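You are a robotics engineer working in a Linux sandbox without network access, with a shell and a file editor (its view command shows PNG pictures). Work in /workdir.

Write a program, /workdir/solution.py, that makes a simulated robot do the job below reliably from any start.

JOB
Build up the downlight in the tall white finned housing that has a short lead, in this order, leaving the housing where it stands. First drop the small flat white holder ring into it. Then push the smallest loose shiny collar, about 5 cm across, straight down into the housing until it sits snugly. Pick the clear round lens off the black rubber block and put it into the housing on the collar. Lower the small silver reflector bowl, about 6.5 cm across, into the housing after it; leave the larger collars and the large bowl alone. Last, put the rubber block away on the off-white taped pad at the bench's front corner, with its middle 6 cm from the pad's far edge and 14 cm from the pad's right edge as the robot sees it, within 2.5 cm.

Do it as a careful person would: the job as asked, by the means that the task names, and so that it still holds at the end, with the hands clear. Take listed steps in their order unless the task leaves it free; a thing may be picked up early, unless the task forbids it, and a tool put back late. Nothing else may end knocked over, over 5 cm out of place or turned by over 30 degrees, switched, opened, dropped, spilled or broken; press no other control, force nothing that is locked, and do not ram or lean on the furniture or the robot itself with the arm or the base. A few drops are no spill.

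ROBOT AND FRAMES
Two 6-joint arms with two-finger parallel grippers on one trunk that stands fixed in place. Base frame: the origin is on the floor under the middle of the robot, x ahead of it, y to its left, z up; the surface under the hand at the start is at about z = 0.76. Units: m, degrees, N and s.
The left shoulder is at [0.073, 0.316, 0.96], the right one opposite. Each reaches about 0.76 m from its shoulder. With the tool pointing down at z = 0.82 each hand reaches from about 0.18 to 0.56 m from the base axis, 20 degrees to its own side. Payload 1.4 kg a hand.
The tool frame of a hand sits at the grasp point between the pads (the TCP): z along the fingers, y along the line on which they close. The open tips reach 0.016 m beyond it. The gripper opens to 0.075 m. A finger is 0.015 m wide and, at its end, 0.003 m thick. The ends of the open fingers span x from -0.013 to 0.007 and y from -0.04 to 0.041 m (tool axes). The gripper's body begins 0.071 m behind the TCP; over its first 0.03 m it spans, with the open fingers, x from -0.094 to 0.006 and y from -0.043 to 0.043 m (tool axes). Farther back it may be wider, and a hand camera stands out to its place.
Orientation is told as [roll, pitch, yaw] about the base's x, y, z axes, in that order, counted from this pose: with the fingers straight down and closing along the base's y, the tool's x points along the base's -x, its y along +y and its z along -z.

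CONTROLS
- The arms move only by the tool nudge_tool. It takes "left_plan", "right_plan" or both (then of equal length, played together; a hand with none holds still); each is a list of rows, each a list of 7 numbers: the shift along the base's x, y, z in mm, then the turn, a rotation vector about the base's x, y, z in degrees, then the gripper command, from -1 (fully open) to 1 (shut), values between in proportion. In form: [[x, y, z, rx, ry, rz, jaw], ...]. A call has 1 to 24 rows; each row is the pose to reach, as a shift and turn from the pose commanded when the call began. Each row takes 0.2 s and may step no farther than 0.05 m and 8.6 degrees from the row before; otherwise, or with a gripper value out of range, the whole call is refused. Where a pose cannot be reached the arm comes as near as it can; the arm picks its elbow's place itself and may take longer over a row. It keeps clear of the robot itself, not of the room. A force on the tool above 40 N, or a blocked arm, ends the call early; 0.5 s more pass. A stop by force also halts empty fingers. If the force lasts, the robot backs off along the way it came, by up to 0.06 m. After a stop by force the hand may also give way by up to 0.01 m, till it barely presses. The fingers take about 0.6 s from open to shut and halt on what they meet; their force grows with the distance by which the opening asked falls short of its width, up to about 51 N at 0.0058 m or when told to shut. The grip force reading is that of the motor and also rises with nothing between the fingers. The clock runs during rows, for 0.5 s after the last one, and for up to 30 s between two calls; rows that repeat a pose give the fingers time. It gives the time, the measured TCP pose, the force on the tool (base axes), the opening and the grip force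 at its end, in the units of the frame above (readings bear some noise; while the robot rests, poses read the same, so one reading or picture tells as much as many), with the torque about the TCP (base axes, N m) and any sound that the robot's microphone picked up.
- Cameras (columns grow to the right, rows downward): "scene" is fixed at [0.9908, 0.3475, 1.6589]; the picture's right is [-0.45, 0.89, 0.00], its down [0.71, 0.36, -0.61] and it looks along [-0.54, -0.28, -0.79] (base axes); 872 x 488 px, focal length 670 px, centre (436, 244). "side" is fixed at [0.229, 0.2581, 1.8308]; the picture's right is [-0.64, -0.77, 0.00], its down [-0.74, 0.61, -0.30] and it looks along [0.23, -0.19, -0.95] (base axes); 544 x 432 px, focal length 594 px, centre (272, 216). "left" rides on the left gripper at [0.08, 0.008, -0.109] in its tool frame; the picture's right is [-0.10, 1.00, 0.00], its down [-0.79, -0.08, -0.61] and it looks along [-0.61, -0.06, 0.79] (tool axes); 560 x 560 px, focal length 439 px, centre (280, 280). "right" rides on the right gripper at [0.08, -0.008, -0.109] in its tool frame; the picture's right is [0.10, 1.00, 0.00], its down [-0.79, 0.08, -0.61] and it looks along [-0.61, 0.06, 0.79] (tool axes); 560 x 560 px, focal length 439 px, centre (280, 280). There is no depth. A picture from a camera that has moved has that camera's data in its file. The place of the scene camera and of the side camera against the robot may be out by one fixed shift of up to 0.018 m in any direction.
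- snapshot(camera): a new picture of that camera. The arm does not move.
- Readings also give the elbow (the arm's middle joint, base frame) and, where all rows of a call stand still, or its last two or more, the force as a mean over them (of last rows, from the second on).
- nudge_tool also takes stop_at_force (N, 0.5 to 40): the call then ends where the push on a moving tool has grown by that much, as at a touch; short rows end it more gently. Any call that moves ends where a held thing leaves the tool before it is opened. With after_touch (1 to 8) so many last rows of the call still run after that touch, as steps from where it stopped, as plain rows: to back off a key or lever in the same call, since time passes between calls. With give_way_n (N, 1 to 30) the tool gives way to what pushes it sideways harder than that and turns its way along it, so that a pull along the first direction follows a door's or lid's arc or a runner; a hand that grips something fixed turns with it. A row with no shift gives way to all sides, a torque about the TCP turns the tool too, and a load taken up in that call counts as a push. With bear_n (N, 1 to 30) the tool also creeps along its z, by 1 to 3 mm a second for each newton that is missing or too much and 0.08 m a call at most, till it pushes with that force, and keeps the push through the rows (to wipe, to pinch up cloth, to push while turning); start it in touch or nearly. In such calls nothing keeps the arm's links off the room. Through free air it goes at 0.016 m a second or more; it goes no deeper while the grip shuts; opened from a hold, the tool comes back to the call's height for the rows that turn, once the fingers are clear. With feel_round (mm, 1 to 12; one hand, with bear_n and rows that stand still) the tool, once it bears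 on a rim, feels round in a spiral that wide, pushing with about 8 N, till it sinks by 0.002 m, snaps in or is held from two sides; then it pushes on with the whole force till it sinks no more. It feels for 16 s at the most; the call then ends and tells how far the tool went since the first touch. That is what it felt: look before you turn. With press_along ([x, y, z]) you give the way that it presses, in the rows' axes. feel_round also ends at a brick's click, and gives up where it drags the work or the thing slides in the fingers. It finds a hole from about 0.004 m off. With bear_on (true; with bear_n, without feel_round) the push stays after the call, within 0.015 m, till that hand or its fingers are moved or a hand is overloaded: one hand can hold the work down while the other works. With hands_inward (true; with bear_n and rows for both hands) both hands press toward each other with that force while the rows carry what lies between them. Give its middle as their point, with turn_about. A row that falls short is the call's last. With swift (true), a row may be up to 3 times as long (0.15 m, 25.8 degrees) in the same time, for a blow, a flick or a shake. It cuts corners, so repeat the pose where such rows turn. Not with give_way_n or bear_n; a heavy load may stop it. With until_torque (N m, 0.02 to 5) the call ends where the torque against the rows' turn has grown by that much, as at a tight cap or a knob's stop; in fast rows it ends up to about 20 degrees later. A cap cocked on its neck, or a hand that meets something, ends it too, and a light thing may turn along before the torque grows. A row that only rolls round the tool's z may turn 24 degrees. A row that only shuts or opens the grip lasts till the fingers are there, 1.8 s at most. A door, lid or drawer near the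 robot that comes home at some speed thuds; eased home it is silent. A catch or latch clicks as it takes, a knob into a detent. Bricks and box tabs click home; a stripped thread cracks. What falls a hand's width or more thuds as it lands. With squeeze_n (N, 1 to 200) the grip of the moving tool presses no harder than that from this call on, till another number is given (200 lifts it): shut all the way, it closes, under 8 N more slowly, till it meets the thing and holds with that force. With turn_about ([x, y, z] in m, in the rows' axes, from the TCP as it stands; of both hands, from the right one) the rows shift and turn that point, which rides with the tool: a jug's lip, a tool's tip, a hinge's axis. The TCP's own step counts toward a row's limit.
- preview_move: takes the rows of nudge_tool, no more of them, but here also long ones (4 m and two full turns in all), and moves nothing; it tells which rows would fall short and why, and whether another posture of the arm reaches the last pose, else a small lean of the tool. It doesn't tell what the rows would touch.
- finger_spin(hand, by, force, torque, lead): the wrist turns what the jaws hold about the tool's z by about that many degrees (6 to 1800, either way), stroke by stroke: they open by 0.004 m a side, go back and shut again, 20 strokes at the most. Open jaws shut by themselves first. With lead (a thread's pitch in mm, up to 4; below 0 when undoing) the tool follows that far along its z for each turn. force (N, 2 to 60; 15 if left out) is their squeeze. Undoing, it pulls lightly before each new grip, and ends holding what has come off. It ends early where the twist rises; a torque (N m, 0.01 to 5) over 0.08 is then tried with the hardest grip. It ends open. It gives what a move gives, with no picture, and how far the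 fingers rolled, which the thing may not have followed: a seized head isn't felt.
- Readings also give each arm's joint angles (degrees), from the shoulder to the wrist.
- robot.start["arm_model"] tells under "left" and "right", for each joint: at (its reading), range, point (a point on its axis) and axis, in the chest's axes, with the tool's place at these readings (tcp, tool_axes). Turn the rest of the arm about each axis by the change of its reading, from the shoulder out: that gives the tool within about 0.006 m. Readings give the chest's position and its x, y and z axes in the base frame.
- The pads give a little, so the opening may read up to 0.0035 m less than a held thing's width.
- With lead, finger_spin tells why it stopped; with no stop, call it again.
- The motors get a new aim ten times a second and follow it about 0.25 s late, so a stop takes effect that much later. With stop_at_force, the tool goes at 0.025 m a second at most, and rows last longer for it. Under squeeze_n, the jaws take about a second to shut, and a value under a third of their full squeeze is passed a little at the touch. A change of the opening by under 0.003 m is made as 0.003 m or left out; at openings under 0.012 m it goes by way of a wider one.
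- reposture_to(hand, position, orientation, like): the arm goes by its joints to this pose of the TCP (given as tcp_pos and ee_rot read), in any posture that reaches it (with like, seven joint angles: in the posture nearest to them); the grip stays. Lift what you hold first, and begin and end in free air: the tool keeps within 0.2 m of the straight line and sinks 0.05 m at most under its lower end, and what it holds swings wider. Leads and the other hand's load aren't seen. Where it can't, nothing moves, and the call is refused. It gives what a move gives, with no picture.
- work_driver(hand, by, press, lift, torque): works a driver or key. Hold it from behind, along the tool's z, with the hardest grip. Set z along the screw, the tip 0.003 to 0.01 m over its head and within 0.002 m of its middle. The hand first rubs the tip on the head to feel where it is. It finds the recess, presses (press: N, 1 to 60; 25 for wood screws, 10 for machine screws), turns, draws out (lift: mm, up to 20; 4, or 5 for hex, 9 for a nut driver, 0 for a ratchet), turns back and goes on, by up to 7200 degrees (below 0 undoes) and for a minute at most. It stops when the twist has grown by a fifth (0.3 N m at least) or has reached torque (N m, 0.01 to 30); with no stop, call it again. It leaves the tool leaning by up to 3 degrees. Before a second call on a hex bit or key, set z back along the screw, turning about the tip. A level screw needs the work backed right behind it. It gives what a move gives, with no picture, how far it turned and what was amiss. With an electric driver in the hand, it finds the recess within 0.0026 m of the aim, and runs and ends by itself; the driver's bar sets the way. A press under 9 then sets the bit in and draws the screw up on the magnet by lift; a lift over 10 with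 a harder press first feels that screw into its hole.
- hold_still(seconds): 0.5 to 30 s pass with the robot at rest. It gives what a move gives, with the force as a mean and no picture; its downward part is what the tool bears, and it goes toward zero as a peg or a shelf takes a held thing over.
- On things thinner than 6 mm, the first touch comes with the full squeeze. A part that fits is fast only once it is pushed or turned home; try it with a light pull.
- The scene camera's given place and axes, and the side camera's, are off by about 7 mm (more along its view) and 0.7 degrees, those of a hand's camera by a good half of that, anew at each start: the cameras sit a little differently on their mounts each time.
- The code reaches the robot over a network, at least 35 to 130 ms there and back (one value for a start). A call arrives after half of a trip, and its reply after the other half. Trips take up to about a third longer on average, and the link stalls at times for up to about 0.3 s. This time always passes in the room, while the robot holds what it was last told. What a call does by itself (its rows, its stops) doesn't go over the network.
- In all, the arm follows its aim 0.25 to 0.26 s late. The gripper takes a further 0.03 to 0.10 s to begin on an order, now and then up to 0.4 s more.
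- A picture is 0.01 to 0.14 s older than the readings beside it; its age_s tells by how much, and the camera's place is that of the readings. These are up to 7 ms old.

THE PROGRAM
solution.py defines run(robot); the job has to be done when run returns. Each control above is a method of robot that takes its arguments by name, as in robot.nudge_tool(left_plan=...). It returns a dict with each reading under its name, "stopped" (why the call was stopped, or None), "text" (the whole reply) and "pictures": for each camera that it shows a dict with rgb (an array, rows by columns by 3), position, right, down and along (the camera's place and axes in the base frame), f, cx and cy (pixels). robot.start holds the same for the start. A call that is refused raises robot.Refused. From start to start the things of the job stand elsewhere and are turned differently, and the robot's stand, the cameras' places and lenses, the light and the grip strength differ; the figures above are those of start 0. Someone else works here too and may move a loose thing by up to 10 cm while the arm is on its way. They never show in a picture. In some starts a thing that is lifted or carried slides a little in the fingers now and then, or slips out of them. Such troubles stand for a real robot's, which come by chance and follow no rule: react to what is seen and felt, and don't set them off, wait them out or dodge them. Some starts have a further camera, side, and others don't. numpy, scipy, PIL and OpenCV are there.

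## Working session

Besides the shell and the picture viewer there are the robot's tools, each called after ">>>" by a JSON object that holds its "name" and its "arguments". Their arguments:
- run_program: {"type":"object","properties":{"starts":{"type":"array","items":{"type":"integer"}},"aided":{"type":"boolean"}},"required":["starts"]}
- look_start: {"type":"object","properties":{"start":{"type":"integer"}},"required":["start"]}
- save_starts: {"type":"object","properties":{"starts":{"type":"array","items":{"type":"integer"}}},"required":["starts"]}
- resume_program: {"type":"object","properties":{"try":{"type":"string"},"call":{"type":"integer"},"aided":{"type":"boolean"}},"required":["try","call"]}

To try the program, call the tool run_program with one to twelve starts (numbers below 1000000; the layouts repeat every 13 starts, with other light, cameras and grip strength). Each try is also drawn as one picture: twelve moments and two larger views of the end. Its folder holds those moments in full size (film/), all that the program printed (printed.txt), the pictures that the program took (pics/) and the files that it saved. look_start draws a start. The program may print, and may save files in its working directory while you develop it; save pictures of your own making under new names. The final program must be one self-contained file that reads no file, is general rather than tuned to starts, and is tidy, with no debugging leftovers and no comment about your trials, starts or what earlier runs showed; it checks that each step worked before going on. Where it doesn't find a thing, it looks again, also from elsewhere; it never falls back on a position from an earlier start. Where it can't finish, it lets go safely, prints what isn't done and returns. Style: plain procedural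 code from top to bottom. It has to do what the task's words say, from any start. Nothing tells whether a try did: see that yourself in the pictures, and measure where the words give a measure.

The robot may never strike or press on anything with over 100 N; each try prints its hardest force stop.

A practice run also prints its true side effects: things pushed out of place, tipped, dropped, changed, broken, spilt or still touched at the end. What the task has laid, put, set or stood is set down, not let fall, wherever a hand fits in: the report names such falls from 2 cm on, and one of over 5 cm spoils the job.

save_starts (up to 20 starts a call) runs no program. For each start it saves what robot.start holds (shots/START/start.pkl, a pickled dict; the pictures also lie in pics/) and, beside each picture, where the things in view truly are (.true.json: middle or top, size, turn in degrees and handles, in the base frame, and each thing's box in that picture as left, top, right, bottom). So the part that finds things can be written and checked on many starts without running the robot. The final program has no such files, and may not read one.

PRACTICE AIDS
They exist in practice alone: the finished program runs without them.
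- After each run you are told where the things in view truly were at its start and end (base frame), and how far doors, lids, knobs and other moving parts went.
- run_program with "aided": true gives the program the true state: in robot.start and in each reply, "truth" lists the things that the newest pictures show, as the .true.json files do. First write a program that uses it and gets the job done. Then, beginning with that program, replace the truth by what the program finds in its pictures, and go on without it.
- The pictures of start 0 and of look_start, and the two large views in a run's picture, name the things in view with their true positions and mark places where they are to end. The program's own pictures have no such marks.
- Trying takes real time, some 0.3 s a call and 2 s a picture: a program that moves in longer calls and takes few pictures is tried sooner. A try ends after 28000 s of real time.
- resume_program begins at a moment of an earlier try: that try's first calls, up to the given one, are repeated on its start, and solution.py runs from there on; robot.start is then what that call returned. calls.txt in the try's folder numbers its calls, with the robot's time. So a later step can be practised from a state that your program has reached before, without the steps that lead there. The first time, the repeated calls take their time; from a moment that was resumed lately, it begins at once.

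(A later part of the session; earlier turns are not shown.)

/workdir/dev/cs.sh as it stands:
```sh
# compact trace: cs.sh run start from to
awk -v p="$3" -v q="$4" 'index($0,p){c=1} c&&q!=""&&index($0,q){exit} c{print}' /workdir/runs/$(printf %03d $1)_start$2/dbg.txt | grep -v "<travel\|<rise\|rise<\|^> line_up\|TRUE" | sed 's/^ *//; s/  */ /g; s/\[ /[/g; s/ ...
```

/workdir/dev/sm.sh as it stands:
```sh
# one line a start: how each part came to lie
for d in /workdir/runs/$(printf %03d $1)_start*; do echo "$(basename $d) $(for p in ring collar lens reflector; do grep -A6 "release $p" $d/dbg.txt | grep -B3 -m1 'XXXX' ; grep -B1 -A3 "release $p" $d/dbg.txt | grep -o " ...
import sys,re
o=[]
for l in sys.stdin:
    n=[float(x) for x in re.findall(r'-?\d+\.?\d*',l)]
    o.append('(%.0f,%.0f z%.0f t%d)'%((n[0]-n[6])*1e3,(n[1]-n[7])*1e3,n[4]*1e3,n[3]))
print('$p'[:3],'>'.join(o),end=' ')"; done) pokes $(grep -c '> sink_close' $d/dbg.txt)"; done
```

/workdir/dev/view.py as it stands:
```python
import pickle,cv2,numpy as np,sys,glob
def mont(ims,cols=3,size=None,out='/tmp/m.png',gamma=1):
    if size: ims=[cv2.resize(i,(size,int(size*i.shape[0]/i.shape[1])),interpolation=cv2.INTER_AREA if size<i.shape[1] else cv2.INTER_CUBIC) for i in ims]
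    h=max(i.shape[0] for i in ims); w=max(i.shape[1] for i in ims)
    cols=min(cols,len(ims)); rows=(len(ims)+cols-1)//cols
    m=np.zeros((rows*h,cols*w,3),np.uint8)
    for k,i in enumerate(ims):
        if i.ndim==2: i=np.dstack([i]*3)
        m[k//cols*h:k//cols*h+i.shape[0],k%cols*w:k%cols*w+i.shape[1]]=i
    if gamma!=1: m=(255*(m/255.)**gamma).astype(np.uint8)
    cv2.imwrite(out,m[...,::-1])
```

>>> {"name": "run_program", "arguments": {"starts": [100,101,102,103,104,105,106,107,108,109,110,111], "aided": true}}

```text
start 100: the program ran to its end; ended at 227 s after 256 calls; force stops 0; side effects: none; picture: runs/053_start100/film.png
truly, at the start (base frame, m): holder ring middle [0.62, 0.364, 0.762], turned 21.0 degrees; downlight housing middle [0.62, 0.203, 0.794], turned -34.0 degrees; reflector collar middle [0.41, 0.09, 0.774], turned -90.0 degrees; first housing mouth top [0.62, 0.203, 0.775], turned -26.0 degrees; lens middle [0.39, 0.19, 0.785], turned -90.0 degrees; reflector middle [0.43, 0.29, 0.776], turned -90.0 degrees; rubber block middle [0.39, 0.19, 0.772], turned -90.0 degrees; taped work pad top [0.384, -0.132, 0.762], turned -90.0 degrees; right driver bit middle [0.375, -0.255, 0.917], turned to -0.0 degrees (shut 0.0, open 360.0); right torque collar middle [0.375, -0.255, 0.971], turned to 60.0 degrees (shut 0.0, open 200.0); tape roll middle [0.499, -0.318, 0.786], turned -90.0 degrees; LED test bulb middle [0.417, -0.451, 0.69], turned 0.0 degrees; right start lever middle [0.388, -0.276, 1.057], turned to -0.0 degrees (shut 0.0, open 4.0); rail light plug middle [0.554, -0.461, 0.701], turned 180.0 degrees; electric screwdriver middle [0.376, -0.255, 1.085], turned -60.0 degrees; tissue paper middle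 [0.314, -0.165, 0.762], its own corners [[0.274, -0.146, 0.762], [0.295, -0.205, 0.762], [0.353, -0.183, 0.762], [0.332, -0.125, 0.762]], 100% lying open
truly, at the end (base frame, m): holder ring middle [0.619, 0.204, 0.778], turned 74.0 degrees; downlight housing middle [0.62, 0.203, 0.794], turned -34.0 degrees; reflector collar middle [0.621, 0.204, 0.79], turned -68.0 degrees; first housing mouth top [0.62, 0.203, 0.775], turned -26.0 degrees; lens middle [0.622, 0.205, 0.805], turned -99.0 degrees; reflector middle [0.62, 0.203, 0.812], turned -99.0 degrees; rubber block middle [0.455, -0.146, 0.774], turned -139.0 degrees; taped work pad top [0.384, -0.132, 0.762], turned -90.0 degrees; right driver bit middle [0.375, -0.255, 0.917], turned to -0.0 degrees (shut 0.0, open 360.0); right torque collar middle [0.375, -0.255, 0.971], turned to 60.0 degrees (shut 0.0, open 200.0); tape roll middle [0.499, -0.318, 0.786], turned -90.0 degrees; LED test bulb middle [0.417, -0.451, 0.69], turned 0.0 degrees; right start lever middle [0.388, -0.276, 1.057], turned to -0.0 degrees (shut 0.0, open 4.0); rail light plug middle [0.554, -0.461, 0.701], turned 180.0 degrees; electric screwdriver middle [0.376, -0.255, 1.085], turned -60.0 degrees; tissue paper middle [0.314, -0.165, 0.762], its own corners [[0.274, -0.146, 0.762], [0.295, -0.205, 0.762], [0.353, -0.183, 0.762], [0.332, -0.125, 0.762]], 100% lying open
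truly, parts that move: right driver bit turns from 0 (shut) to 360 (open) degrees: -0 at the start, -0 to -0 on the way, -0 at the end; right torque collar turns from 0 (shut) to 200 (open) degrees: 60 at the start, 60 to 60 on the way, 60 at the end; right start lever turns from 0 (shut) to 4 (open) degrees: -0 at the start, -0 to -0 on the way, -0 at the end
ring: the ring is not to be seen under the hand
ring: stopped (left hand): the held thing left the tool; the commanded pose is now the mea
done
calls 256 pics 78 real 311 s cpu 23

start 101: the program ran to its end; ended at 196 s after 237 calls; force stops 0; side effects: none; picture: runs/053_start101/film.png
truly, at the start (base frame, m): holder ring middle [0.58, 0.275, 0.762], turned 167.0 degrees; downlight housing middle [0.516, 0.05, 0.794], turned 4.0 degrees; reflector collar middle [0.41, -0.01, 0.774], turned -90.0 degrees; first housing mouth top [0.516, 0.05, 0.775], turned 12.0 degrees; lens middle [0.39, 0.09, 0.785], turned -90.0 degrees; reflector middle [0.43, 0.19, 0.776], turned -90.0 degrees; rubber block middle [0.39, 0.09, 0.772], turned -90.0 degrees; taped work pad top [0.384, -0.232, 0.762], turned -90.0 degrees; right torque collar middle [0.375, -0.355, 0.971], turned to 60.0 degrees (shut 0.0, open 200.0); electric screwdriver middle [0.376, -0.355, 1.085], turned -60.0 degrees; right driver bit middle [0.375, -0.355, 0.917], turned to -0.0 degrees (shut 0.0, open 360.0); tissue paper middle [0.314, -0.265, 0.762], its own corners [[0.274, -0.246, 0.762], [0.295, -0.305, 0.762], [0.353, -0.283, 0.762], [0.332, -0.225, 0.762]], 100% lying open; right start lever middle [0.388, -0.376, 1.057], turned to -0.0 degrees (shut 0.0, open 4.0); tissue paper middle [0.36, 0.306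, 0.762], its own corners [[0.351, 0.303, 0.764], [0.356, 0.297, 0.76], [0.369, 0.309, 0.76], [0.363, 0.315, 0.76]], 100% lying open; large reflector collar middle [0.418, 0.652, 0.78], turned -22.0 degrees; lead connector middle [0.502, -0.036, 0.763], turned -27.0 degrees
truly, at the end (base frame, m): holder ring middle [0.513, 0.052, 0.778], turned 141.0 degrees; downlight housing middle [0.516, 0.05, 0.794], turned 4.0 degrees; reflector collar middle [0.514, 0.052, 0.79], turned -78.0 degrees; first housing mouth top [0.516, 0.05, 0.775], turned 12.0 degrees; lens middle [0.515, 0.052, 0.805], turned -116.0 degrees; reflector middle [0.516, 0.05, 0.812], turned -100.0 degrees; rubber block middle [0.451, -0.247, 0.774], turned -85.0 degrees; taped work pad top [0.384, -0.232, 0.762], turned -90.0 degrees; electric screwdriver middle [0.376, -0.355, 1.085], turned -60.0 degrees; right start lever middle [0.388, -0.376, 1.057], turned to -0.0 degrees (shut 0.0, open 4.0); right torque collar middle [0.375, -0.355, 0.971], turned to 60.0 degrees (shut 0.0, open 200.0); right driver bit middle [0.375, -0.355, 0.917], turned to -0.0 degrees (shut 0.0, open 360.0); tissue paper middle [0.314, -0.265, 0.762], its own corners [[0.274, -0.246, 0.762], [0.295, -0.305, 0.762], [0.353, -0.283, 0.762], [0.332, -0.225, 0.762]], 100% lying open; tissue paper middle [0.36, 0.306, 0.762], its own corners [[0.351, 0.303, 0.764], [0.356, 0.297, 0.76], [0.369, 0.309, 0.76], [0.363, 0.315, 0.76]], 100% lying open
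truly, parts that move: right torque collar turns from 0 (shut) to 200 (open) degrees: 60 at the start, 60 to 60 on the way, 60 at the end; right driver bit turns from 0 (shut) to 360 (open) degrees: -0 at the start, -0 to -0 on the way, -0 at the end; right start lever turns from 0 (shut) to 4 (open) degrees: -0 at the start, -0 to -0 on the way, -0 at the end; first housing left screw turns from 1800 (shut) to 0 (open) degrees: -0 at the start, -0 to -0 on the way, -0 at the end
done
calls 237 pics 72 real 267 s cpu 18

start 102: the program ran to its end; ended at 391 s after 451 calls; force stops 0; side effects: none; picture: runs/053_start102/film.png
truly, at the start (base frame, m): holder ring middle [0.493, 0.3, 0.762], turned -178.0 degrees; downlight housing middle [0.543, 0.145, 0.794], turned 35.0 degrees; reflector collar middle [0.36, 0.04, 0.774], turned -90.0 degrees; first housing mouth top [0.543, 0.145, 0.775], turned 43.0 degrees; lens middle [0.34, 0.14, 0.785], turned -90.0 degrees; reflector middle [0.38, 0.24, 0.776], turned -90.0 degrees; rubber block middle [0.34, 0.14, 0.772], turned -90.0 degrees; taped work pad top [0.334, -0.182, 0.762], turned -90.0 degrees; right driver bit middle [0.325, -0.305, 0.917], turned to -0.0 degrees (shut 0.0, open 360.0); tape roll middle [0.449, -0.368, 0.786], turned -90.0 degrees; right torque collar middle [0.325, -0.305, 0.971], turned to 60.0 degrees (shut 0.0, open 200.0); right start lever middle [0.338, -0.326, 1.057], turned to -0.0 degrees (shut 0.0, open 4.0); LED test bulb middle [0.367, -0.501, 0.69], turned 0.0 degrees; rail light plug middle [0.504, -0.511, 0.701], turned 180.0 degrees; electric screwdriver middle [0.326, -0.305, 1.085], turned -60.0 degrees; tissue paper middle [0.264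, -0.215, 0.762], its own corners [[0.224, -0.196, 0.762], [0.245, -0.255, 0.762], [0.303, -0.233, 0.762], [0.282, -0.175, 0.762]], 100% lying open
truly, at the end (base frame, m): downlight housing middle [0.543, 0.145, 0.794], turned 35.0 degrees; reflector collar middle [0.546, 0.145, 0.79], turned -64.0 degrees; reflector middle [0.543, 0.145, 0.812], turned -95.0 degrees; rubber block middle [0.404, -0.194, 0.774], turned -145.0 degrees; taped work pad top [0.334, -0.182, 0.762], turned -90.0 degrees; right driver bit middle [0.325, -0.305, 0.917], turned to -0.0 degrees (shut 0.0, open 360.0); tape roll middle [0.449, -0.368, 0.786], turned -90.0 degrees; right torque collar middle [0.325, -0.305, 0.971], turned to 60.0 degrees (shut 0.0, open 200.0); right start lever middle [0.338, -0.326, 1.057], turned to -0.0 degrees (shut 0.0, open 4.0); LED test bulb middle [0.367, -0.501, 0.69], turned 0.0 degrees; rail light plug middle [0.504, -0.511, 0.701], turned 180.0 degrees; electric screwdriver middle [0.326, -0.305, 1.085], turned -60.0 degrees; tissue paper middle [0.264, -0.215, 0.762], its own corners [[0.224, -0.196, 0.762], [0.245, -0.255, 0.762], [0.303, -0.233, 0.762], [0.282, -0.175, 0.762]], 100% lying open; test lamp switch middle [0.56, -0.519, 0.703], turned to -11.0 degrees (shut -11.0, open 11.0); right direction switch middle [0.304, -0.318, 1.143], slid to -0.0 (shut 0.0, open 0.01); small downlight housing middle [0.491, -0.169, 0.783], turned -90.0 degrees
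truly, parts that move: right driver bit turns from 0 (shut) to 360 (open) degrees: -0 at the start, -0 to -0 on the way, -0 at the end; right torque collar turns from 0 (shut) to 200 (open) degrees: 60 at the start, 60 to 60 on the way, 60 at the end; right start lever turns from 0 (shut) to 4 (open) degrees: -0 at the start, -0 to -0 on the way, -0 at the end; test lamp switch turns from -11 (shut) to 11 (open) degrees: -11 at the start, -11 to -11 on the way, -11 at the end; right direction switch slides from 0 (shut) to 10 (open) mm: -0 at the start, -0 to -0 on the way, -0 at the end
ring: the ring is not to be seen under the hand
reflector: the reflector is no longer in the fingers
block: stopped (left hand): the arm was blocked (hand on the robot's body); the commanded 
block: the block is out of reach
done
calls 451 pics 155 real 498 s cpu 47

start 103: the program ran to its end; ended at 214 s after 245 calls; force stops 0; side effects: none; picture: runs/053_start103/film.png
truly, at the start (base frame, m): holder ring middle [0.437, 0.376, 0.762], turned 149.0 degrees; downlight housing middle [0.575, 0.148, 0.794], turned 71.0 degrees; reflector collar middle [0.41, 0.09, 0.774], turned -90.0 degrees; first housing mouth top [0.575, 0.148, 0.775], turned 79.0 degrees; lens middle [0.39, 0.19, 0.785], turned -90.0 degrees; reflector middle [0.43, 0.29, 0.776], turned -90.0 degrees; rubber block middle [0.39, 0.19, 0.772], turned -90.0 degrees; taped work pad top [0.384, -0.132, 0.762], turned -90.0 degrees; right driver bit middle [0.375, -0.255, 0.917], turned to -0.0 degrees (shut 0.0, open 360.0); right torque collar middle [0.375, -0.255, 0.971], turned to 60.0 degrees (shut 0.0, open 200.0); tape roll middle [0.499, -0.318, 0.786], turned -90.0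 degrees; LED test bulb middle [0.417, -0.451, 0.69], turned 0.0 degrees; right start lever middle [0.388, -0.276, 1.057], turned to -0.0 degrees (shut 0.0, open 4.0); rail light plug middle [0.554, -0.461, 0.701], turned 180.0 degrees; electric screwdriver middle [0.376, -0.255, 1.085], turned -60.0 degrees; tissue paper middle [0.314, -0.165, 0.762], its own corners [[0.274, -0.146, 0.762], [0.295, -0.205, 0.762], [0.353, -0.183, 0.762], [0.332, -0.125, 0.762]], 100% lying open
truly, at the end (base frame, m): holder ring middle [0.57, 0.146, 0.778], turned 130.0 degrees; downlight housing middle [0.573, 0.146, 0.794], turned 72.0 degrees; reflector collar middle [0.569, 0.149, 0.79], turned -74.0 degrees; first housing mouth top [0.573, 0.146, 0.775], turned 80.0 degrees; lens middle [0.571, 0.149, 0.805], turned -101.0 degrees; reflector middle [0.573, 0.146, 0.812], turned -104.0 degrees; rubber block middle [0.452, -0.145, 0.774], turned -135.0 degrees; taped work pad top [0.384, -0.132, 0.762], turned -90.0 degrees; right driver bit middle [0.375, -0.255, 0.917], turned to -0.0 degrees (shut 0.0, open 360.0); right torque collar middle [0.375, -0.255, 0.971], turned to 60.0 degrees (shut 0.0, open 200.0); tape roll middle [0.499, -0.318, 0.786], turned -90.0 degrees; LED test bulb middle [0.417, -0.451, 0.69], turned 0.0 degrees; right start lever middle [0.388, -0.276, 1.057], turned to -0.0 degrees (shut 0.0, open 4.0); rail light plug middle [0.554, -0.461, 0.701], turned 180.0 degrees; electric screwdriver middle [0.376, -0.255, 1.085], turned -60.0 degrees; tissue paper middle [0.314, -0.165, 0.762], its own corners [[0.274, -0.146, 0.762], [0.295, -0.205, 0.762], [0.353, -0.183, 0.762], [0.332, -0.125, 0.762]], 100% lying open
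truly, parts that move: right driver bit turns from 0 (shut) to 360 (open) degrees: -0 at the start, -0 to -0 on the way, -0 at the end; right torque collar turns from 0 (shut) to 200 (open) degrees: 60 at the start, 60 to 60 on the way, 60 at the end; right start lever turns from 0 (shut) to 4 (open) degrees: -0 at the start, -0 to -0 on the way, -0 at the end
ring: the ring is not to be seen under the hand
done
calls 245 pics 74 real 300 s cpu 20

start 104: the program ran to its end; ended at 226 s after 231 calls; force stops 0; side effects: none; picture: runs/053_start104/film.png
truly, at the start (base frame, m): holder ring middle [0.568, 0.358, 0.762], turned 149.0 degrees; downlight housing middle [0.655, 0.204, 0.794], turned -23.0 degrees; reflector collar middle [0.46, 0.14, 0.774], turned -90.0 degrees; first housing mouth top [0.655, 0.204, 0.775], turned -15.0 degrees; lens middle [0.44, 0.24, 0.785], turned -90.0 degrees; reflector middle [0.48, 0.34, 0.776], turned -90.0 degrees; rubber block middle [0.44, 0.24, 0.772], turned -90.0 degrees; taped work pad top [0.434, -0.082, 0.762], turned -90.0 degrees; right driver bit middle [0.425, -0.205, 0.917], turned to -0.0 degrees (shut 0.0, open 360.0); right torque collar middle [0.425, -0.205, 0.971], turned to 60.0 degrees (shut 0.0, open 200.0); tape roll middle [0.549, -0.268, 0.786], turned -90.0 degrees; right start lever middle [0.438, -0.226, 1.057], turned to -0.0 degrees (shut 0.0, open 4.0); tissue paper middle [0.364, -0.115, 0.762], its own corners [[0.324, -0.096, 0.762], [0.345, -0.155, 0.762], [0.403, -0.133, 0.762], [0.382, -0.075, 0.762]], 100% lying open; LED test bulb middle [0.467, -0.401, 0.69], turned 0.0 degrees; electric screwdriver middle [0.426, -0.205, 1.085], turned -60.0 degrees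; rail light plug middle [0.604, -0.411, 0.701], turned 180.0 degrees
truly, at the end (base frame, m): holder ring middle [0.655, 0.205, 0.778], turned 133.0 degrees; downlight housing middle [0.654, 0.204, 0.794], turned -23.0 degrees; reflector collar middle [0.658, 0.205, 0.79], turned -96.0 degrees; first housing mouth top [0.654, 0.204, 0.775], turned -15.0 degrees; lens middle [0.658, 0.204, 0.805], turned -100.0 degrees; reflector middle [0.654, 0.204, 0.812], turned -106.0 degrees; rubber block middle [0.505, -0.088, 0.774], turned -131.0 degrees; taped work pad top [0.434, -0.082, 0.762], turned -90.0 degrees; right driver bit middle [0.425, -0.205, 0.917], turned to -0.0 degrees (shut 0.0, open 360.0); right torque collar middle [0.425, -0.205, 0.971], turned to 60.0 degrees (shut 0.0, open 200.0); tape roll middle [0.549, -0.268, 0.786], turned -90.0 degrees; right start lever middle [0.438, -0.226, 1.057], turned to -0.0 degrees (shut 0.0, open 4.0); tissue paper middle [0.364, -0.115, 0.762], its own corners [[0.324, -0.096, 0.762], [0.345, -0.155, 0.762], [0.403, -0.133, 0.762], [0.382, -0.075, 0.762]], 100% lying open; LED test bulb middle [0.467, -0.401, 0.69], turned 0.0 degrees; electric screwdriver middle [0.426, -0.205, 1.085], turned -60.0 degrees; rail light plug middle [0.604, -0.411, 0.701], turned 180.0 degrees
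truly, parts that move: right driver bit turns from 0 (shut) to 360 (open) degrees: -0 at the start, -0 to -0 on the way, -0 at the end; right torque collar turns from 0 (shut) to 200 (open) degrees: 60 at the start, 60 to 60 on the way, 60 at the end; right start lever turns from 0 (shut) to 4 (open) degrees: -0 at the start, -0 to -0 on the way, -0 at the end; first housing left screw turns from 1800 (shut) to 0 (open) degrees: -0 at the start, -0 to -0 on the way, -0 at the end
reflector: the reflector is not to be seen under the hand
done
calls 231 pics 71 real 310 s cpu 18

start 105: the program ran to its end; ended at 211 s after 228 calls; force stops 0; side effects: none; picture: runs/053_start105/film.png
truly, at the start (base frame, m): holder ring middle [0.569, 0.35, 0.762], turned 107.0 degrees; downlight housing middle [0.547, 0.088, 0.794], turned -76.0 degrees; reflector collar middle [0.36, 0.04, 0.774], turned -90.0 degrees; first housing mouth top [0.547, 0.088, 0.775], turned -68.0 degrees; lens middle [0.34, 0.14, 0.785], turned -90.0 degrees; reflector middle [0.38, 0.24, 0.776], turned -90.0 degrees; rubber block middle [0.34, 0.14, 0.772], turned -90.0 degrees; taped work pad top [0.334, -0.182, 0.762], turned -90.0 degrees; right driver bit middle [0.325, -0.305, 0.917], turned to -0.0 degrees (shut 0.0, open 360.0); tape roll middle [0.449, -0.368, 0.786], turned -90.0 degrees; right torque collar middle [0.325, -0.305, 0.971], turned to 60.0 degrees (shut 0.0, open 200.0); right start lever middle [0.338, -0.326, 1.057], turned to -0.0 degrees (shut 0.0, open 4.0); LED test bulb middle [0.367, -0.501, 0.69], turned 0.0 degrees; electric screwdriver middle [0.326, -0.305, 1.085], turned -60.0 degrees; rail light plug middle [0.504, -0.511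, 0.701], turned 180.0 degrees; tissue paper middle [0.264, -0.215, 0.762], its own corners [[0.224, -0.196, 0.762], [0.245, -0.255, 0.762], [0.303, -0.233, 0.762], [0.282, -0.175, 0.762]], 100% lying open
truly, at the end (base frame, m): downlight housing middle [0.547, 0.088, 0.794], turned -76.0 degrees; reflector collar middle [0.548, 0.088, 0.79], turned -73.0 degrees; first housing mouth top [0.547, 0.088, 0.775], turned -68.0 degrees; lens middle [0.551, 0.088, 0.805], turned -114.0 degrees; reflector middle [0.547, 0.088, 0.812], turned -101.0 degrees; rubber block middle [0.408, -0.188, 0.774], turned -145.0 degrees; taped work pad top [0.334, -0.182, 0.762], turned -90.0 degrees; right driver bit middle [0.325, -0.305, 0.917], turned to -0.0 degrees (shut 0.0, open 360.0); tape roll middle [0.449, -0.368, 0.786], turned -90.0 degrees; right torque collar middle [0.325, -0.305, 0.971], turned to 60.0 degrees (shut 0.0, open 200.0); right start lever middle [0.338, -0.326, 1.057], turned to -0.0 degrees (shut 0.0, open 4.0); LED test bulb middle [0.367, -0.501, 0.69], turned 0.0 degrees; electric screwdriver middle [0.326, -0.305, 1.085], turned -60.0 degrees; rail light plug middle [0.504, -0.511, 0.701], turned 180.0 degrees; tissue paper middle [0.264, -0.215, 0.762], its own corners [[0.224, -0.196, 0.762], [0.245, -0.255, 0.762], [0.303, -0.233, 0.762], [0.282, -0.175, 0.762]], 100% lying open; test lamp switch middle [0.56, -0.519, 0.703], turned to -11.0 degrees (shut -11.0, open 11.0)
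truly, parts that move: right driver bit turns from 0 (shut) to 360 (open) degrees: -0 at the start, -0 to -0 on the way, -0 at the end; right torque collar turns from 0 (shut) to 200 (open) degrees: 60 at the start, 60 to 60 on the way, 60 at the end; right start lever turns from 0 (shut) to 4 (open) degrees: -0 at the start, -0 to -0 on the way, -0 at the end; test lamp switch turns from -11 (shut) to 11 (open) degrees: -11 at the start, -11 to -11 on the way, -11 at the end
done
calls 228 pics 72 real 294 s cpu 18

start 106: the program ran to its end; ended at 202 s after 222 calls; force stops 0; side effects: none; picture: runs/053_start106/film.png
truly, at the start (base frame, m): holder ring middle [0.56, 0.179, 0.762], turned 91.0 degrees; downlight housing middle [0.489, 0.065, 0.794], turned -85.0 degrees; reflector collar middle [0.36, 0.04, 0.774], turned -90.0 degrees; first housing mouth top [0.489, 0.065, 0.775], turned -77.0 degrees; lens middle [0.34, 0.14, 0.785], turned -90.0 degrees; reflector middle [0.38, 0.24, 0.776], turned -90.0 degrees; rubber block middle [0.34, 0.14, 0.772], turned -90.0 degrees; taped work pad top [0.334, -0.182, 0.762], turned -90.0 degrees; right torque collar middle [0.325, -0.305, 0.971], turned to 60.0 degrees (shut 0.0, open 200.0); electric screwdriver middle [0.326, -0.305, 1.085], turned -60.0 degrees; right driver bit middle [0.324, -0.305, 0.917], turned to -0.0 degrees (shut 0.0, open 360.0); right start lever middle [0.338, -0.326, 1.057], turned to -0.0 degrees (shut 0.0, open 4.0); lead connector middle [0.403, 0.077, 0.763], turned -115.0 degrees; tissue paper middle [0.264, -0.215, 0.762], its own corners [[0.224, -0.196, 0.762], [0.245, -0.255, 0.762], [0.303, -0.233, 0.762], [0.282, -0.175, 0.762]],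 100% lying open; tissue paper middle [0.31, 0.356, 0.762], its own corners [[0.301, 0.353, 0.764], [0.306, 0.347, 0.76], [0.319, 0.358, 0.76], [0.313, 0.365, 0.76]], 100% lying open; downlight lead middle [0.439, 0.063, 0.764]
truly, at the end (base frame, m): holder ring middle [0.487, 0.065, 0.778], turned 54.0 degrees; downlight housing middle [0.488, 0.065, 0.794], turned -85.0 degrees; reflector collar middle [0.488, 0.067, 0.79], turned -75.0 degrees; first housing mouth top [0.488, 0.065, 0.775], turned -77.0 degrees; lens middle [0.489, 0.066, 0.805], turned -120.0 degrees; reflector middle [0.488, 0.065, 0.812], turned -101.0 degrees; rubber block middle [0.405, -0.197, 0.774], turned -144.0 degrees; taped work pad top [0.334, -0.182, 0.762], turned -90.0 degrees; electric screwdriver middle [0.326, -0.305, 1.085], turned -60.0 degrees; right start lever middle [0.338, -0.326, 1.057], turned to -0.0 degrees (shut 0.0, open 4.0); right torque collar middle [0.325, -0.305, 0.971], turned to 60.0 degrees (shut 0.0, open 200.0); right driver bit middle [0.324, -0.305, 0.917], turned to -0.0 degrees (shut 0.0, open 360.0); tissue paper middle [0.264, -0.215, 0.762], its own corners [[0.224, -0.196, 0.762], [0.245, -0.255, 0.762], [0.303, -0.233, 0.762], [0.282, -0.175, 0.762]], 100% lying open; tissue paper middle [0.31, 0.356, 0.762], its own corners [[0.301, 0.353, 0.764], [0.306, 0.347, 0.76], [0.319, 0.358, 0.76], [0.313, 0.365, 0.76]], 100% lying open; small downlight housing middle [0.491, -0.169, 0.783], turned -90.0 degrees; tape roll middle [0.449, -0.369, 0.786], turned -90.0 degrees
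truly, parts that move: right torque collar turns from 0 (shut) to 200 (open) degrees: 60 at the start, 60 to 60 on the way, 60 at the end; right driver bit turns from 0 (shut) to 360 (open) degrees: -0 at the start, -0 to -0 on the way, -0 at the end; right start lever turns from 0 (shut) to 4 (open) degrees: -0 at the start, -0 to -0 on the way, -0 at the end
done
calls 222 pics 68 real 289 s cpu 18

start 107: the program ran to its end; ended at 184 s after 220 calls; force stops 0; side effects: none; picture: runs/053_start107/film.png
truly, at the start (base frame, m): holder ring middle [0.587, 0.343, 0.762], turned 147.0 degrees; downlight housing middle [0.467, 0.103, 0.794], turned -89.0 degrees; reflector collar middle [0.36, 0.04, 0.774], turned -90.0 degrees; first housing mouth top [0.467, 0.103, 0.775], turned -81.0 degrees; lens middle [0.34, 0.14, 0.785], turned -90.0 degrees; reflector middle [0.38, 0.24, 0.776], turned -90.0 degrees; rubber block middle [0.34, 0.14, 0.772], turned -90.0 degrees; taped work pad top [0.334, -0.182, 0.762], turned -90.0 degrees; right torque collar middle [0.325, -0.305, 0.971], turned to 60.0 degrees (shut 0.0, open 200.0); electric screwdriver middle [0.326, -0.305, 1.085], turned -60.0 degrees; right driver bit middle [0.324, -0.305, 0.917], turned to -0.0 degrees (shut 0.0, open 360.0); right start lever middle [0.338, -0.326, 1.057], turned to -0.0 degrees (shut 0.0, open 4.0); tissue paper middle [0.31, 0.356, 0.762], its own corners [[0.301, 0.353, 0.764], [0.306, 0.347, 0.76], [0.319, 0.358, 0.76], [0.313, 0.365, 0.76]], 100% lying open; tissue paper middle [0.264, -0.215, 0.762], its own corners [[0.224, -0.196, 0.762], [0.245, -0.255, 0.762], [0.303, -0.233, 0.762], [0.282, -0.175, 0.762]], 100% lying open; lead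 connector middle [0.382, 0.12, 0.763], turned -119.0 degrees; downlight lead middle [0.418, 0.104, 0.764]
truly, at the end (base frame, m): downlight housing middle [0.467, 0.103, 0.794], turned -88.0 degrees; reflector collar middle [0.466, 0.102, 0.79], turned -74.0 degrees; first housing mouth top [0.467, 0.103, 0.775], turned -80.0 degrees; lens middle [0.467, 0.102, 0.805], turned -119.0 degrees; reflector middle [0.467, 0.103, 0.812], turned -106.0 degrees; rubber block middle [0.409, -0.198, 0.774], turned -149.0 degrees; taped work pad top [0.334, -0.182, 0.762], turned -90.0 degrees; electric screwdriver middle [0.326, -0.305, 1.085], turned -60.0 degrees; right start lever middle [0.338, -0.326, 1.057], turned to -0.0 degrees (shut 0.0, open 4.0); right torque collar middle [0.325, -0.305, 0.971], turned to 60.0 degrees (shut 0.0, open 200.0); right driver bit middle [0.324, -0.305, 0.917], turned to -0.0 degrees (shut 0.0, open 360.0); tissue paper middle [0.264, -0.215, 0.762], its own corners [[0.224, -0.196, 0.762], [0.245, -0.255, 0.762], [0.303, -0.233, 0.762], [0.282, -0.175, 0.762]], 100% lying open; tissue paper middle [0.31, 0.356, 0.762], its own corners [[0.301, 0.353, 0.764], [0.306, 0.347, 0.76], [0.319, 0.358, 0.76], [0.313, 0.365, 0.76]], 100% lying open; small downlight housing middle [0.491, -0.169, 0.783], turned -90.0 degrees; lead connector middle [0.382, 0.12, 0.763], turned -120.0 degrees
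truly, parts that move: right torque collar turns from 0 (shut) to 200 (open) degrees: 60 at the start, 60 to 60 on the way, 60 at the end; right driver bit turns from 0 (shut) to 360 (open) degrees: -0 at the start, -0 to -0 on the way, -0 at the end; right start lever turns from 0 (shut) to 4 (open) degrees: -0 at the start, -0 to -0 on the way, -0 at the end
done
calls 220 pics 67 real 258 s cpu 17

start 108: the program ran to its end; ended at 194 s after 231 calls; force stops 0; side effects: none; picture: runs/053_start108/film.png
truly, at the start (base frame, m): holder ring middle [0.552, 0.354, 0.762], turned -3.0 degrees; downlight housing middle [0.626, 0.158, 0.794], turned -125.0 degrees; reflector collar middle [0.41, 0.04, 0.774], turned -90.0 degrees; first housing mouth top [0.626, 0.158, 0.775], turned -117.0 degrees; lens middle [0.39, 0.14, 0.785], turned -90.0 degrees; reflector middle [0.43, 0.24, 0.776], turned -90.0 degrees; rubber block middle [0.39, 0.14, 0.772], turned -90.0 degrees; taped work pad top [0.384, -0.182, 0.762], turned -90.0 degrees; right torque collar middle [0.375, -0.305, 0.971], turned to 60.0 degrees (shut 0.0, open 200.0); electric screwdriver middle [0.376, -0.305, 1.085], turned -60.0 degrees; right driver bit middle [0.374, -0.305, 0.917], turned to -0.0 degrees (shut 0.0, open 360.0); tissue paper middle [0.314, -0.215, 0.762], its own corners [[0.274, -0.196, 0.762], [0.295, -0.255, 0.762], [0.353, -0.233, 0.762], [0.332, -0.175, 0.762]], 100% lying open; right start lever middle [0.388, -0.326, 1.057], turned to -0.0 degrees (shut 0.0, open 4.0); tissue paper middle [0.36, 0.356, 0.762], its own corners [[0.351, 0.353, 0.764], [0.356, 0.347, 0.76], [0.369, 0.358, 0.76], [0.363, 0.365, 0.76]], 100% lying open;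 large reflector collar middle [0.418, 0.702, 0.78], turned -22.0 degrees; small downlight housing middle [0.541, -0.169, 0.783], turned -90.0 degrees
truly, at the end (base frame, m): holder ring middle [0.626, 0.159, 0.778], turned -27.0 degrees; downlight housing middle [0.626, 0.158, 0.794], turned -126.0 degrees; reflector collar middle [0.626, 0.16, 0.79], turned -67.0 degrees; first housing mouth top [0.626, 0.158, 0.775], turned -118.0 degrees; lens middle [0.626, 0.159, 0.805], turned -106.0 degrees; reflector middle [0.626, 0.158, 0.812], turned -94.0 degrees; rubber block middle [0.46, -0.2, 0.774], turned -144.0 degrees; taped work pad top [0.384, -0.182, 0.762], turned -90.0 degrees; electric screwdriver middle [0.376, -0.305, 1.085], turned -60.0 degrees; right start lever middle [0.388, -0.326, 1.057], turned to -0.0 degrees (shut 0.0, open 4.0); right torque collar middle [0.375, -0.305, 0.971], turned to 60.0 degrees (shut 0.0, open 200.0); right driver bit middle [0.374, -0.305, 0.917], turned to -0.0 degrees (shut 0.0, open 360.0); tissue paper middle [0.36, 0.356, 0.762], its own corners [[0.351, 0.353, 0.764], [0.356, 0.347, 0.76], [0.369, 0.358, 0.76], [0.363, 0.365, 0.76]], 100% lying open; tissue paper middle [0.314, -0.215, 0.762], its own corners [[0.274, -0.196, 0.762], [0.295, -0.255, 0.762], [0.353, -0.233, 0.762], [0.332, -0.175, 0.762]], 100% lying open
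truly, parts that move: right torque collar turns from 0 (shut) to 200 (open) degrees: 60 at the start, 60 to 60 on the way, 60 at the end; right driver bit turns from 0 (shut) to 360 (open) degrees: -0 at the start, -0 to -0 on the way, -0 at the end; right start lever turns from 0 (shut) to 4 (open) degrees: -0 at the start, -0 to -0 on the way, -0 at the end
done
calls 231 pics 74 real 276 s cpu 19

start 109: the program ran to its end; ended at 268 s after 288 calls; force stops 0; side effects: none; picture: runs/053_start109/film.png
truly, at the start (base frame, m): holder ring middle [0.516, 0.435, 0.762], turned -82.0 degrees; downlight housing middle [0.598, 0.131, 0.794], turned -64.0 degrees; reflector collar middle [0.41, 0.09, 0.774], turned -90.0 degrees; first housing mouth top [0.598, 0.131, 0.775], turned -56.0 degrees; lens middle [0.39, 0.19, 0.785], turned -90.0 degrees; reflector middle [0.43, 0.29, 0.776], turned -90.0 degrees; rubber block middle [0.39, 0.19, 0.772], turned -90.0 degrees; taped work pad top [0.384, -0.132, 0.762], turned -90.0 degrees; right driver bit middle [0.375, -0.255, 0.917], turned to -0.0 degrees (shut 0.0, open 360.0); right torque collar middle [0.375, -0.255, 0.971], turned to 60.0 degrees (shut 0.0, open 200.0); tape roll middle [0.499, -0.318, 0.786], turned -90.0 degrees; LED test bulb middle [0.417, -0.451, 0.69], turned 0.0 degrees; right start lever middle [0.388, -0.276, 1.057], turned to -0.0 degrees (shut 0.0, open 4.0); rail light plug middle [0.554, -0.461, 0.701], turned 180.0 degrees; electric screwdriver middle [0.376, -0.255, 1.085], turned -60.0 degrees; tissue paper middle [0.314, -0.165, 0.762], its own corners [[0.274, -0.146, 0.762], [0.295, -0.205, 0.762], [0.353, -0.183, 0.762], [0.332, -0.125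, 0.762]], 100% lying open
truly, at the end (base frame, m): holder ring middle [0.6, 0.132, 0.778], turned -117.0 degrees; downlight housing middle [0.601, 0.132, 0.794], turned -65.0 degrees; reflector collar middle [0.603, 0.132, 0.79], turned -77.0 degrees; first housing mouth top [0.601, 0.132, 0.775], turned -57.0 degrees; reflector middle [0.598, 0.132, 0.804], turned -98.0 degrees; rubber block middle [0.456, -0.146, 0.774], turned -138.0 degrees; taped work pad top [0.384, -0.132, 0.762], turned -90.0 degrees; right driver bit middle [0.375, -0.255, 0.917], turned to -0.0 degrees (shut 0.0, open 360.0); right torque collar middle [0.375, -0.255, 0.971], turned to 60.0 degrees (shut 0.0, open 200.0); tape roll middle [0.499, -0.318, 0.786], turned -90.0 degrees; LED test bulb middle [0.417, -0.451, 0.69], turned 0.0 degrees; right start lever middle [0.388, -0.276, 1.057], turned to -0.0 degrees (shut 0.0, open 4.0); rail light plug middle [0.554, -0.461, 0.701], turned 180.0 degrees; electric screwdriver middle [0.376, -0.255, 1.085], turned -60.0 degrees; tissue paper middle [0.314, -0.165, 0.762], its own corners [[0.274, -0.146, 0.762], [0.295, -0.205, 0.762], [0.353, -0.183, 0.762], [0.332, -0.125, 0.762]], 100% lying open; test lamp switch middle [0.61, -0.469, 0.703], turned to -11.0 degrees (shut -11.0, open 11.0)
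truly, parts that move: right driver bit turns from 0 (shut) to 360 (open) degrees: -0 at the start, -0 to -0 on the way, -0 at the end; right torque collar turns from 0 (shut) to 200 (open) degrees: 60 at the start, 60 to 60 on the way, 60 at the end; right start lever turns from 0 (shut) to 4 (open) degrees: -0 at the start, -0 to -0 on the way, -0 at the end; test lamp switch turns from -11 (shut) to 11 (open) degrees: -11 at the start, -11 to -11 on the way, -11 at the end
reflector: the fingers missed the reflector
block: the block is not to be seen under the hand
done
calls 288 pics 89 real 368 s cpu 23

start 110: the program ran to its end; ended at 191 s after 229 calls; force stops 0; side effects: none; picture: runs/053_start110/film.png
truly, at the start (base frame, m): holder ring middle [0.515, 0.127, 0.762], turned 3.0 degrees; downlight housing middle [0.593, 0.011, 0.794], turned -10.0 degrees; reflector collar middle [0.41, -0.06, 0.774], turned -90.0 degrees; first housing mouth top [0.593, 0.011, 0.775], turned -2.0 degrees; lens middle [0.39, 0.04, 0.785], turned -90.0 degrees; reflector middle [0.43, 0.14, 0.776], turned -90.0 degrees; rubber block middle [0.39, 0.04, 0.772], turned -90.0 degrees; taped work pad top [0.384, -0.282, 0.762], turned -90.0 degrees; tissue paper middle [0.36, 0.256, 0.762], its own corners [[0.351, 0.253, 0.764], [0.356, 0.247, 0.76], [0.369, 0.258, 0.76], [0.363, 0.265, 0.76]], 100% lying open; right torque collar middle [0.375, -0.405, 0.971], turned to 60.0 degrees (shut 0.0, open 200.0); tissue paper middle [0.313, -0.315, 0.762], its own corners [[0.274, -0.296, 0.762], [0.295, -0.355, 0.762], [0.353, -0.333, 0.762], [0.332, -0.275, 0.762]], 100% lying open; electric screwdriver middle [0.376, -0.405, 1.085], turned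 -60.0 degrees; right driver bit middle [0.374, -0.405, 0.917], turned to -0.0 degrees (shut 0.0, open 360.0); right start lever middle [0.388, -0.426, 1.057], turned to -0.0 degrees (shut 0.0, open 4.0); lead connector middle [0.559, -0.069, 0.763], turned -40.0 degrees; small downlight housing middle [0.541, -0.269, 0.783], turned -90.0 degrees
truly, at the end (base frame, m): holder ring middle [0.593, 0.011, 0.778], turned -26.0 degrees; downlight housing middle [0.593, 0.011, 0.794], turned -10.0 degrees; reflector collar middle [0.591, 0.012, 0.79], turned -73.0 degrees; first housing mouth top [0.593, 0.011, 0.775], turned -2.0 degrees; lens middle [0.592, 0.011, 0.805], turned -122.0 degrees; reflector middle [0.593, 0.011, 0.812], turned -96.0 degrees; rubber block middle [0.455, -0.304, 0.774], turned -91.0 degrees; taped work pad top [0.384, -0.282, 0.762], turned -90.0 degrees; electric screwdriver middle [0.376, -0.405, 1.085], turned -60.0 degrees; right torque collar middle [0.375, -0.405, 0.971], turned to 60.0 degrees (shut 0.0, open 200.0); right start lever middle [0.388, -0.426, 1.057], turned to -0.0 degrees (shut 0.0, open 4.0); right driver bit middle [0.374, -0.405, 0.917], turned to -0.0 degrees (shut 0.0, open 360.0); tissue paper middle [0.313, -0.315, 0.762], its own corners [[0.274, -0.296, 0.762], [0.295, -0.355, 0.762], [0.353, -0.333, 0.762], [0.332, -0.275, 0.762]], 100% lying open; tissue paper middle [0.36, 0.256, 0.762], its own corners [[0.351, 0.253, 0.764], [0.356, 0.247, 0.76], [0.369, 0.258, 0.76], [0.363, 0.265, 0.76]], 100% lying open; large reflector collar middle [0.418, 0.602, 0.78], turned -22.0 degrees
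truly, parts that move: right torque collar turns from 0 (shut) to 200 (open) degrees: 60 at the start, 60 to 60 on the way, 60 at the end; right driver bit turns from 0 (shut) to 360 (open) degrees: -0 at the start, -0 to -0 on the way, -0 at the end; right start lever turns from 0 (shut) to 4 (open) degrees: -0 at the start, -0 to -0 on the way, -0 at the end; first housing left screw turns from 1800 (shut) to 0 (open) degrees: -0 at the start, -0 to -0 on the way, -0 at the end
done
calls 229 pics 70 real 270 s cpu 20

start 111: the program ran to its end; ended at 102 s after 114 calls; force stops 0; side effects: none; picture: runs/053_start111/film.png
truly, at the start (base frame, m): holder ring middle [0.6, 0.202, 0.762], turned -92.0 degrees; downlight housing middle [0.597, 0.033, 0.794], turned 115.0 degrees; reflector collar middle [0.41, -0.01, 0.774], turned -90.0 degrees; first housing mouth top [0.597, 0.033, 0.775], turned 123.0 degrees; lens middle [0.39, 0.09, 0.785], turned -90.0 degrees; reflector middle [0.43, 0.19, 0.776], turned -90.0 degrees; rubber block middle [0.39, 0.09, 0.772], turned -90.0 degrees; taped work pad top [0.384, -0.232, 0.762], turned -90.0 degrees; right torque collar middle [0.375, -0.355, 0.971], turned to 60.0 degrees (shut 0.0, open 200.0); electric screwdriver middle [0.376, -0.355, 1.085], turned -60.0 degrees; right driver bit middle [0.374, -0.355, 0.917], turned to -0.0 degrees (shut 0.0, open 360.0); tissue paper middle [0.36, 0.306, 0.762], its own corners [[0.351, 0.303, 0.764], [0.356, 0.297, 0.76], [0.369, 0.308, 0.76], [0.363, 0.315, 0.76]], 100% lying open; tissue paper middle [0.314, -0.265, 0.762], its own corners [[0.274, -0.246, 0.762], [0.295, -0.305, 0.762], [0.353, -0.283, 0.762], [0.332, -0.225,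 0.762]], 100% lying open; right start lever middle [0.388, -0.376, 1.057], turned to -0.0 degrees (shut 0.0, open 4.0); large reflector collar middle [0.418, 0.652, 0.78], turned -22.0 degrees; small downlight housing middle [0.541, -0.219, 0.783], turned -90.0 degrees
truly, at the end (base frame, m): holder ring middle [0.598, 0.033, 0.778], turned 31.0 degrees; downlight housing middle [0.597, 0.033, 0.794], turned 115.0 degrees; reflector collar middle [0.41, -0.01, 0.774], turned -90.0 degrees; first housing mouth top [0.597, 0.033, 0.775], turned 123.0 degrees; lens middle [0.39, 0.09, 0.785], turned -90.0 degrees; reflector middle [0.43, 0.19, 0.776], turned -90.0 degrees; rubber block middle [0.39, 0.09, 0.772], turned -90.0 degrees; taped work pad top [0.384, -0.232, 0.762], turned -90.0 degrees; downlight lead middle [0.643, 0.052, 0.764]; lead connector middle [0.682, 0.051, 0.763], turned 85.0 degrees; electric screwdriver middle [0.376, -0.355, 1.085], turned -60.0 degrees; right torque collar middle [0.375, -0.355, 0.971], turned to 60.0 degrees (shut 0.0, open 200.0); right start lever middle [0.388, -0.376, 1.057], turned to -0.0 degrees (shut 0.0, open 4.0); screw middle [0.59, -0.115, 0.762], turned 104.0 degrees; screw middle [0.578, -0.119, 0.762], turned 98.0 degrees; screw middle [0.598, -0.116, 0.766], turned -80.0 degrees
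truly, parts that move: right torque collar turns from 0 (shut) to 200 (open) degrees: 60 at the start, 60 to 60 on the way, 60 at the end; right driver bit turns from 0 (shut) to 360 (open) degrees: -0 at the start, -0 to -0 on the way, -0 at the end; right start lever turns from 0 (shut) to 4 (open) degrees: -0 at the start, -0 to -0 on the way, -0 at the end; first housing right screw turns from 1800 (shut) to 0 (open) degrees: -0 at the start, -0 to -0 on the way, -0 at the end
ring: stopped (left hand): the held thing left the tool; the commanded pose is now the mea
not done: ring, collar, lens, reflector, block
calls 114 pics 52 real 162 s cpu 31
```

```bash
cd /workdir; sh dev/sm.sh 53; W=150 sh dev/cs.sh 53 111 "> put_in" "XX" | head -40; cat dev/lg.py | head -50
```

```text
053_start100 rin (-1,1 z804 t0)>(-1,1 z776 t0) col (0,1 z811 t1)>(1,2 z776 t0) len (2,2 z809 t1)>(2,2 z804 t0) ref (0,0 z796 t0)>(0,0 z795 t0)  pokes 1
053_start101 rin (-3,2 z800 t3)>(-3,2 z776 t0) col (-4,3 z814 t1)>(-2,3 z776 t0) len (-1,2 z807 t1)>(-1,2 z804 t0) ref (0,0 z795 t1)>(0,0 z795 t1)  pokes 1
053_start102 rin (2,0 z801 t2)>(3,-1 z776 t0) col (3,-1 z806 t3)>(3,0 z776 t0) len (2,0 z805 t2)>(2,0 z804 t0) ref (0,0 z795 t1)  pokes 1
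053_start103 rin (-1,0 z803 t3)>(-2,0 z776 t0) col (-2,1 z810 t1)>(-3,3 z776 t0) len (-1,3 z809 t2)>(-1,4 z804 t0) ref (0,0 z794 t2)  pokes 2
053_start104 rin (1,1 z804 t1)>(1,1 z776 t0) col (1,1 z810 t0)>(2,2 z776 t0) len (4,1 z807 t1)>(4,1 z804 t0) ref (0,0 z795 t1)>(0,0 z795 t1)  pokes 1
053_start105 rin (-1,1 z804 t1)>(-1,1 z776 t0) col (-1,1 z804 t2)>(1,1 z776 t0) len (4,0 z806 t1)>(4,0 z804 t0) ref (0,0 z795 t1)>(0,0 z795 t1)  pokes 1
053_start106 rin (-1,0 z801 t2)>(-1,0 z776 t0) col (0,1 z811 t1)>(0,2 z776 t0) len (1,1 z806 t2)>(1,1 z804 t0) ref (0,0 z795 t1)>(0,0 z795 t1)  pokes 1
053_start107 rin (0,0 z804 t1)>(0,0 z776 t0) col (0,0 z808 t2)>(0,0 z776 t0) len (1,-1 z804 t0)>(1,-1 z804 t0) ref (0,0 z795 t1)>(0,0 z795 t1)  pokes 1
053_start108 rin (0,1 z798 t2)>(-1,1 z776 t0) col (0,2 z815 t0)>(0,2 z776 t0) len (0,1 z807 t1)>(0,1 z804 t0) ref (0,0 z796 t1)>(0,0 z795 t1)  pokes 1
053_start109 rin (-2,0 z805 t3)>(-2,0 z776 t0) col (-1,1 z812 t1)>(1,0 z776 t0) len (0,0 z805 t2)>(0,0 z804 t0) ref (-2,0 z784 t10)>(-3,0 z778 t14)  pokes 3
053_start110 rin (0,0 z803 t2)>(0,0 z776 t0) col (-2,1 z805 t0)>(-2,1 z776 t0) len (-1,0 z805 t2)>(-1,0 z804 t0) ref (0,0 z795 t0)>(0,0 z795 t0)  pokes 1
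053_start111 rin (0,0 z805 t178)>(1,0 z776 t180) col  len  ref   pokes 0
> put_in ['ring'] t=18.8 call=25
STOPPED reposture_to stopped (left hand): the held thing left the tool; the commanded pose is now the measured one 
< raised line_up RuntimeError('stopped (left hand): the held thing left the tool; the commanded pose is now the measured one')
< raised put_in RuntimeError('stopped (left hand): the held thing left the tool; the commanded pose is now the measured one')
ring: stopped (left hand): the held thing left the tool; the commanded pose is now the measured one
> let_go [] t=20.2 call=26
. 28 gap>75.0 tip [600.1 201.1 884.4] 74.9/0 rin-H [31 125] bot 760 t180
> look_inside ['ring'] t=24.0 call=28
. 29 travel<look_at tip [611.5 118.5 902.1] 74.9/0 rin-H [31 125] bot 760 t180
[5] look_inside housing [593.7 28.2 835.1] d [-0.7 3. 2.7] tilt [-0.9 0.6] q 0.87
[6] look_inside ring [591.9 28.8 776.9] d [-1.3 1.4 -9.1] tilt [-0.3 0.6] q 0.23
< tip [624.1 31.3 924. ] gap 74.89999999999999 None
> locate ['ring'] t=26.3 call=31
. 34 travel<look_at tip [583.4 102.9 905.9] 74.9/0 rin-H [31 125] bot 760 t180
[7] confirm ring [624.2 153.2 768.4] d [-4.3 0.7 5.4] tilt [-0.4 0.2] q 1.00
> take ['ring', 33] t=30.4 call=36
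. 37 gap>52.0 tip [547.9 171.6 894.8] 51.0/0 rin-H [31 125] bot 760 t180
[8] confirm ring [625.5 156.4 769. ] d [0.8 2.4 0.5] tilt [0. 0.5] q 1.00
. 41 move<take tip [624. 156.7 781. ] 51.0/0 rin-H [31 125] bot 760 t180
[9] confirm ring [625.9 156.3 768.4] d [-0. -0.1 -0.7] tilt [-0.1 -0.1] q 0.99
. 43 move<take tip [626.2 156.3 765.9] 51.0/0 rin-H [31 125] bot 760 t180
. 44 trim<settle tip [630.2 154.3 766.5] 51.0/0 rin-H [31 125] bot 760 t180
. 45 trim<settle tip [630.3 156.3 765.8] 51.0/0 rin-H [31 125] bot 760 t180
. 46 trim<settle tip [629.9 155.9 765.7] 51.0/0 rin-H [31 125] bot 760 t180
. 47 gap>0.0 tip [628. 157.3 765.6] 36.9/12 rin-H [31 126] bot 760 t180
. 48 move<take tip [626.2 158.2 781. ] 36.9/13 rin-H [29 126] bot 774 t179
[10] see_load ring [624.4 158.2 784.1] d [0.2 0.9 0.3] tilt [-0.3 0.7] q 0.92
> put_in ['ring'] t=42.8 call=49
. 51 travel<line_up tip [611.6 90.4 880.4] 36.9/12 rin-H [14 59] bot 874 t180
[11] see_load ring [592.5 25.8 844.7] d [0. 0. 0.] tilt [-0.2 0.9] q 0.79
[12] rim [596.7 29.3 833.5] d [2.4 4.1 1.1] tilt [-0.8 0.2] q 0.96
. 55 trim<line_up tip [598.7 30.3 842.2] 36.9/12 rin-H [1 0] bot 835 t178
[13] see_load ring [596.8 30.6 845.3] d [0. 0. 0.] tilt [2. -0.4] q 0.88
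[14] rim [596.5 29.9 833.4] d [-0.3 0.2 -0.1] tilt [0.2 -0. ] q 0.95
> sink_loose [] t=47.3 call=56
. 57 move<sink_loose tip [598.9 30.6 815.4] 36.9/12 rin-H [2 1] bot 808 t178
[15] rim [596.5 29.5 833.3] d [0. -0.3 -0.1] tilt [-0.1 -0. ] q 0.78
. 59 trim<sink_loose tip [597.6 29.5 812.2] 36.9/12 rin-H [0 0] bot 805 t178
[16] rim [596.4 29. 833.4] d [-0.1 -0.5 0.1] tilt [-0.1 0. ] q 0.76
release ring top [595.8 29.8 815.3] off [-1.8 0.3 3.1]
import sys; sys.path.insert(0,'/workdir/dev')
from view import *
import full
from full import *
np.set_printoptions(precision=2,suppress=True,linewidth=200)
_C={}
def logs(run):
    if run not in _C: _C[run]=pickle.load(open(glob.glob('/workdir/runs/%03d_start%s'%(int(str(run).split('.')[0]),(str(run)+'.*').split('.')[1]))[0]+'/log.pkl','rb'))
    return _C[run]
def unpack(l):
    v=dict(l['view']); rgb=cv2.imdecode(v['jpg'],1); v['rgb']=rgb
    v['grey']=cv2.GaussianBlur(rgb.astype('f4').mean(2),(0,0),.8)
    v['slopes']=np.gradient(v['grey'])[::-1]
    v['free']=np.unpackbits(v['free'])[:rgb.shape[0]*rgb.shape[1]].reshape(rgb.shape[:2])
    return v
def draw(l,half=110,K=1.8,found=None,dots=True,gamma=.8,mask=False,v=None):
    v=v or unpack(l); f=found or l['found']; name=l['name']
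    im=(255*(v['rgb']/255.)**gamma).astype('u1')
    if mask: im[v['free']==0,2]=160
    c=project(v,f['top']); 
    if half is None: c=np.array(im.shape[1::-1])/2; half=max(im.shape)/2
    M=np.array([[K,0,K*(half-c[0])],[0,K,K*(half-c[1])]]); n=int(2*half*K)
    im=cv2.warpAffine(im,M,(n,n),flags=cv2.INTER_CUBIC)
    if dots:
        o=outlines_of(v,name)[0](np.r_[f['top'],f['tilt'][:2],f['yaw']])
        for u in project(v,o[0][o[4]][::2])@M[:,:2].T+M[:,2]: cv2.circle(im,(int(round(u[0])),int(round(u[1]))),1,(255,0,0),-1)
    cv2.putText(im,'%s q%.2f'%(l.get('lab',l['tag']),f['quality']),(4,14),0,.45,(255,255,0),1)
    return im
if __name__=='__main__':
    kw=eval(sys.argv[2]) if len(sys.argv)>2 else {}
    cols=kw.pop('cols',3); ims=[]
    for part in sys.argv[1].split():
        r,idx=part.split(':'); L=logs(r)
        for i in eval('['+idx+']'):
            L[i]['lab']=f"{r}:{i} "+L[i]['tag'][-22:]; ims.append(draw(L[i],**kw))
    mont(ims,cols=cols)
```

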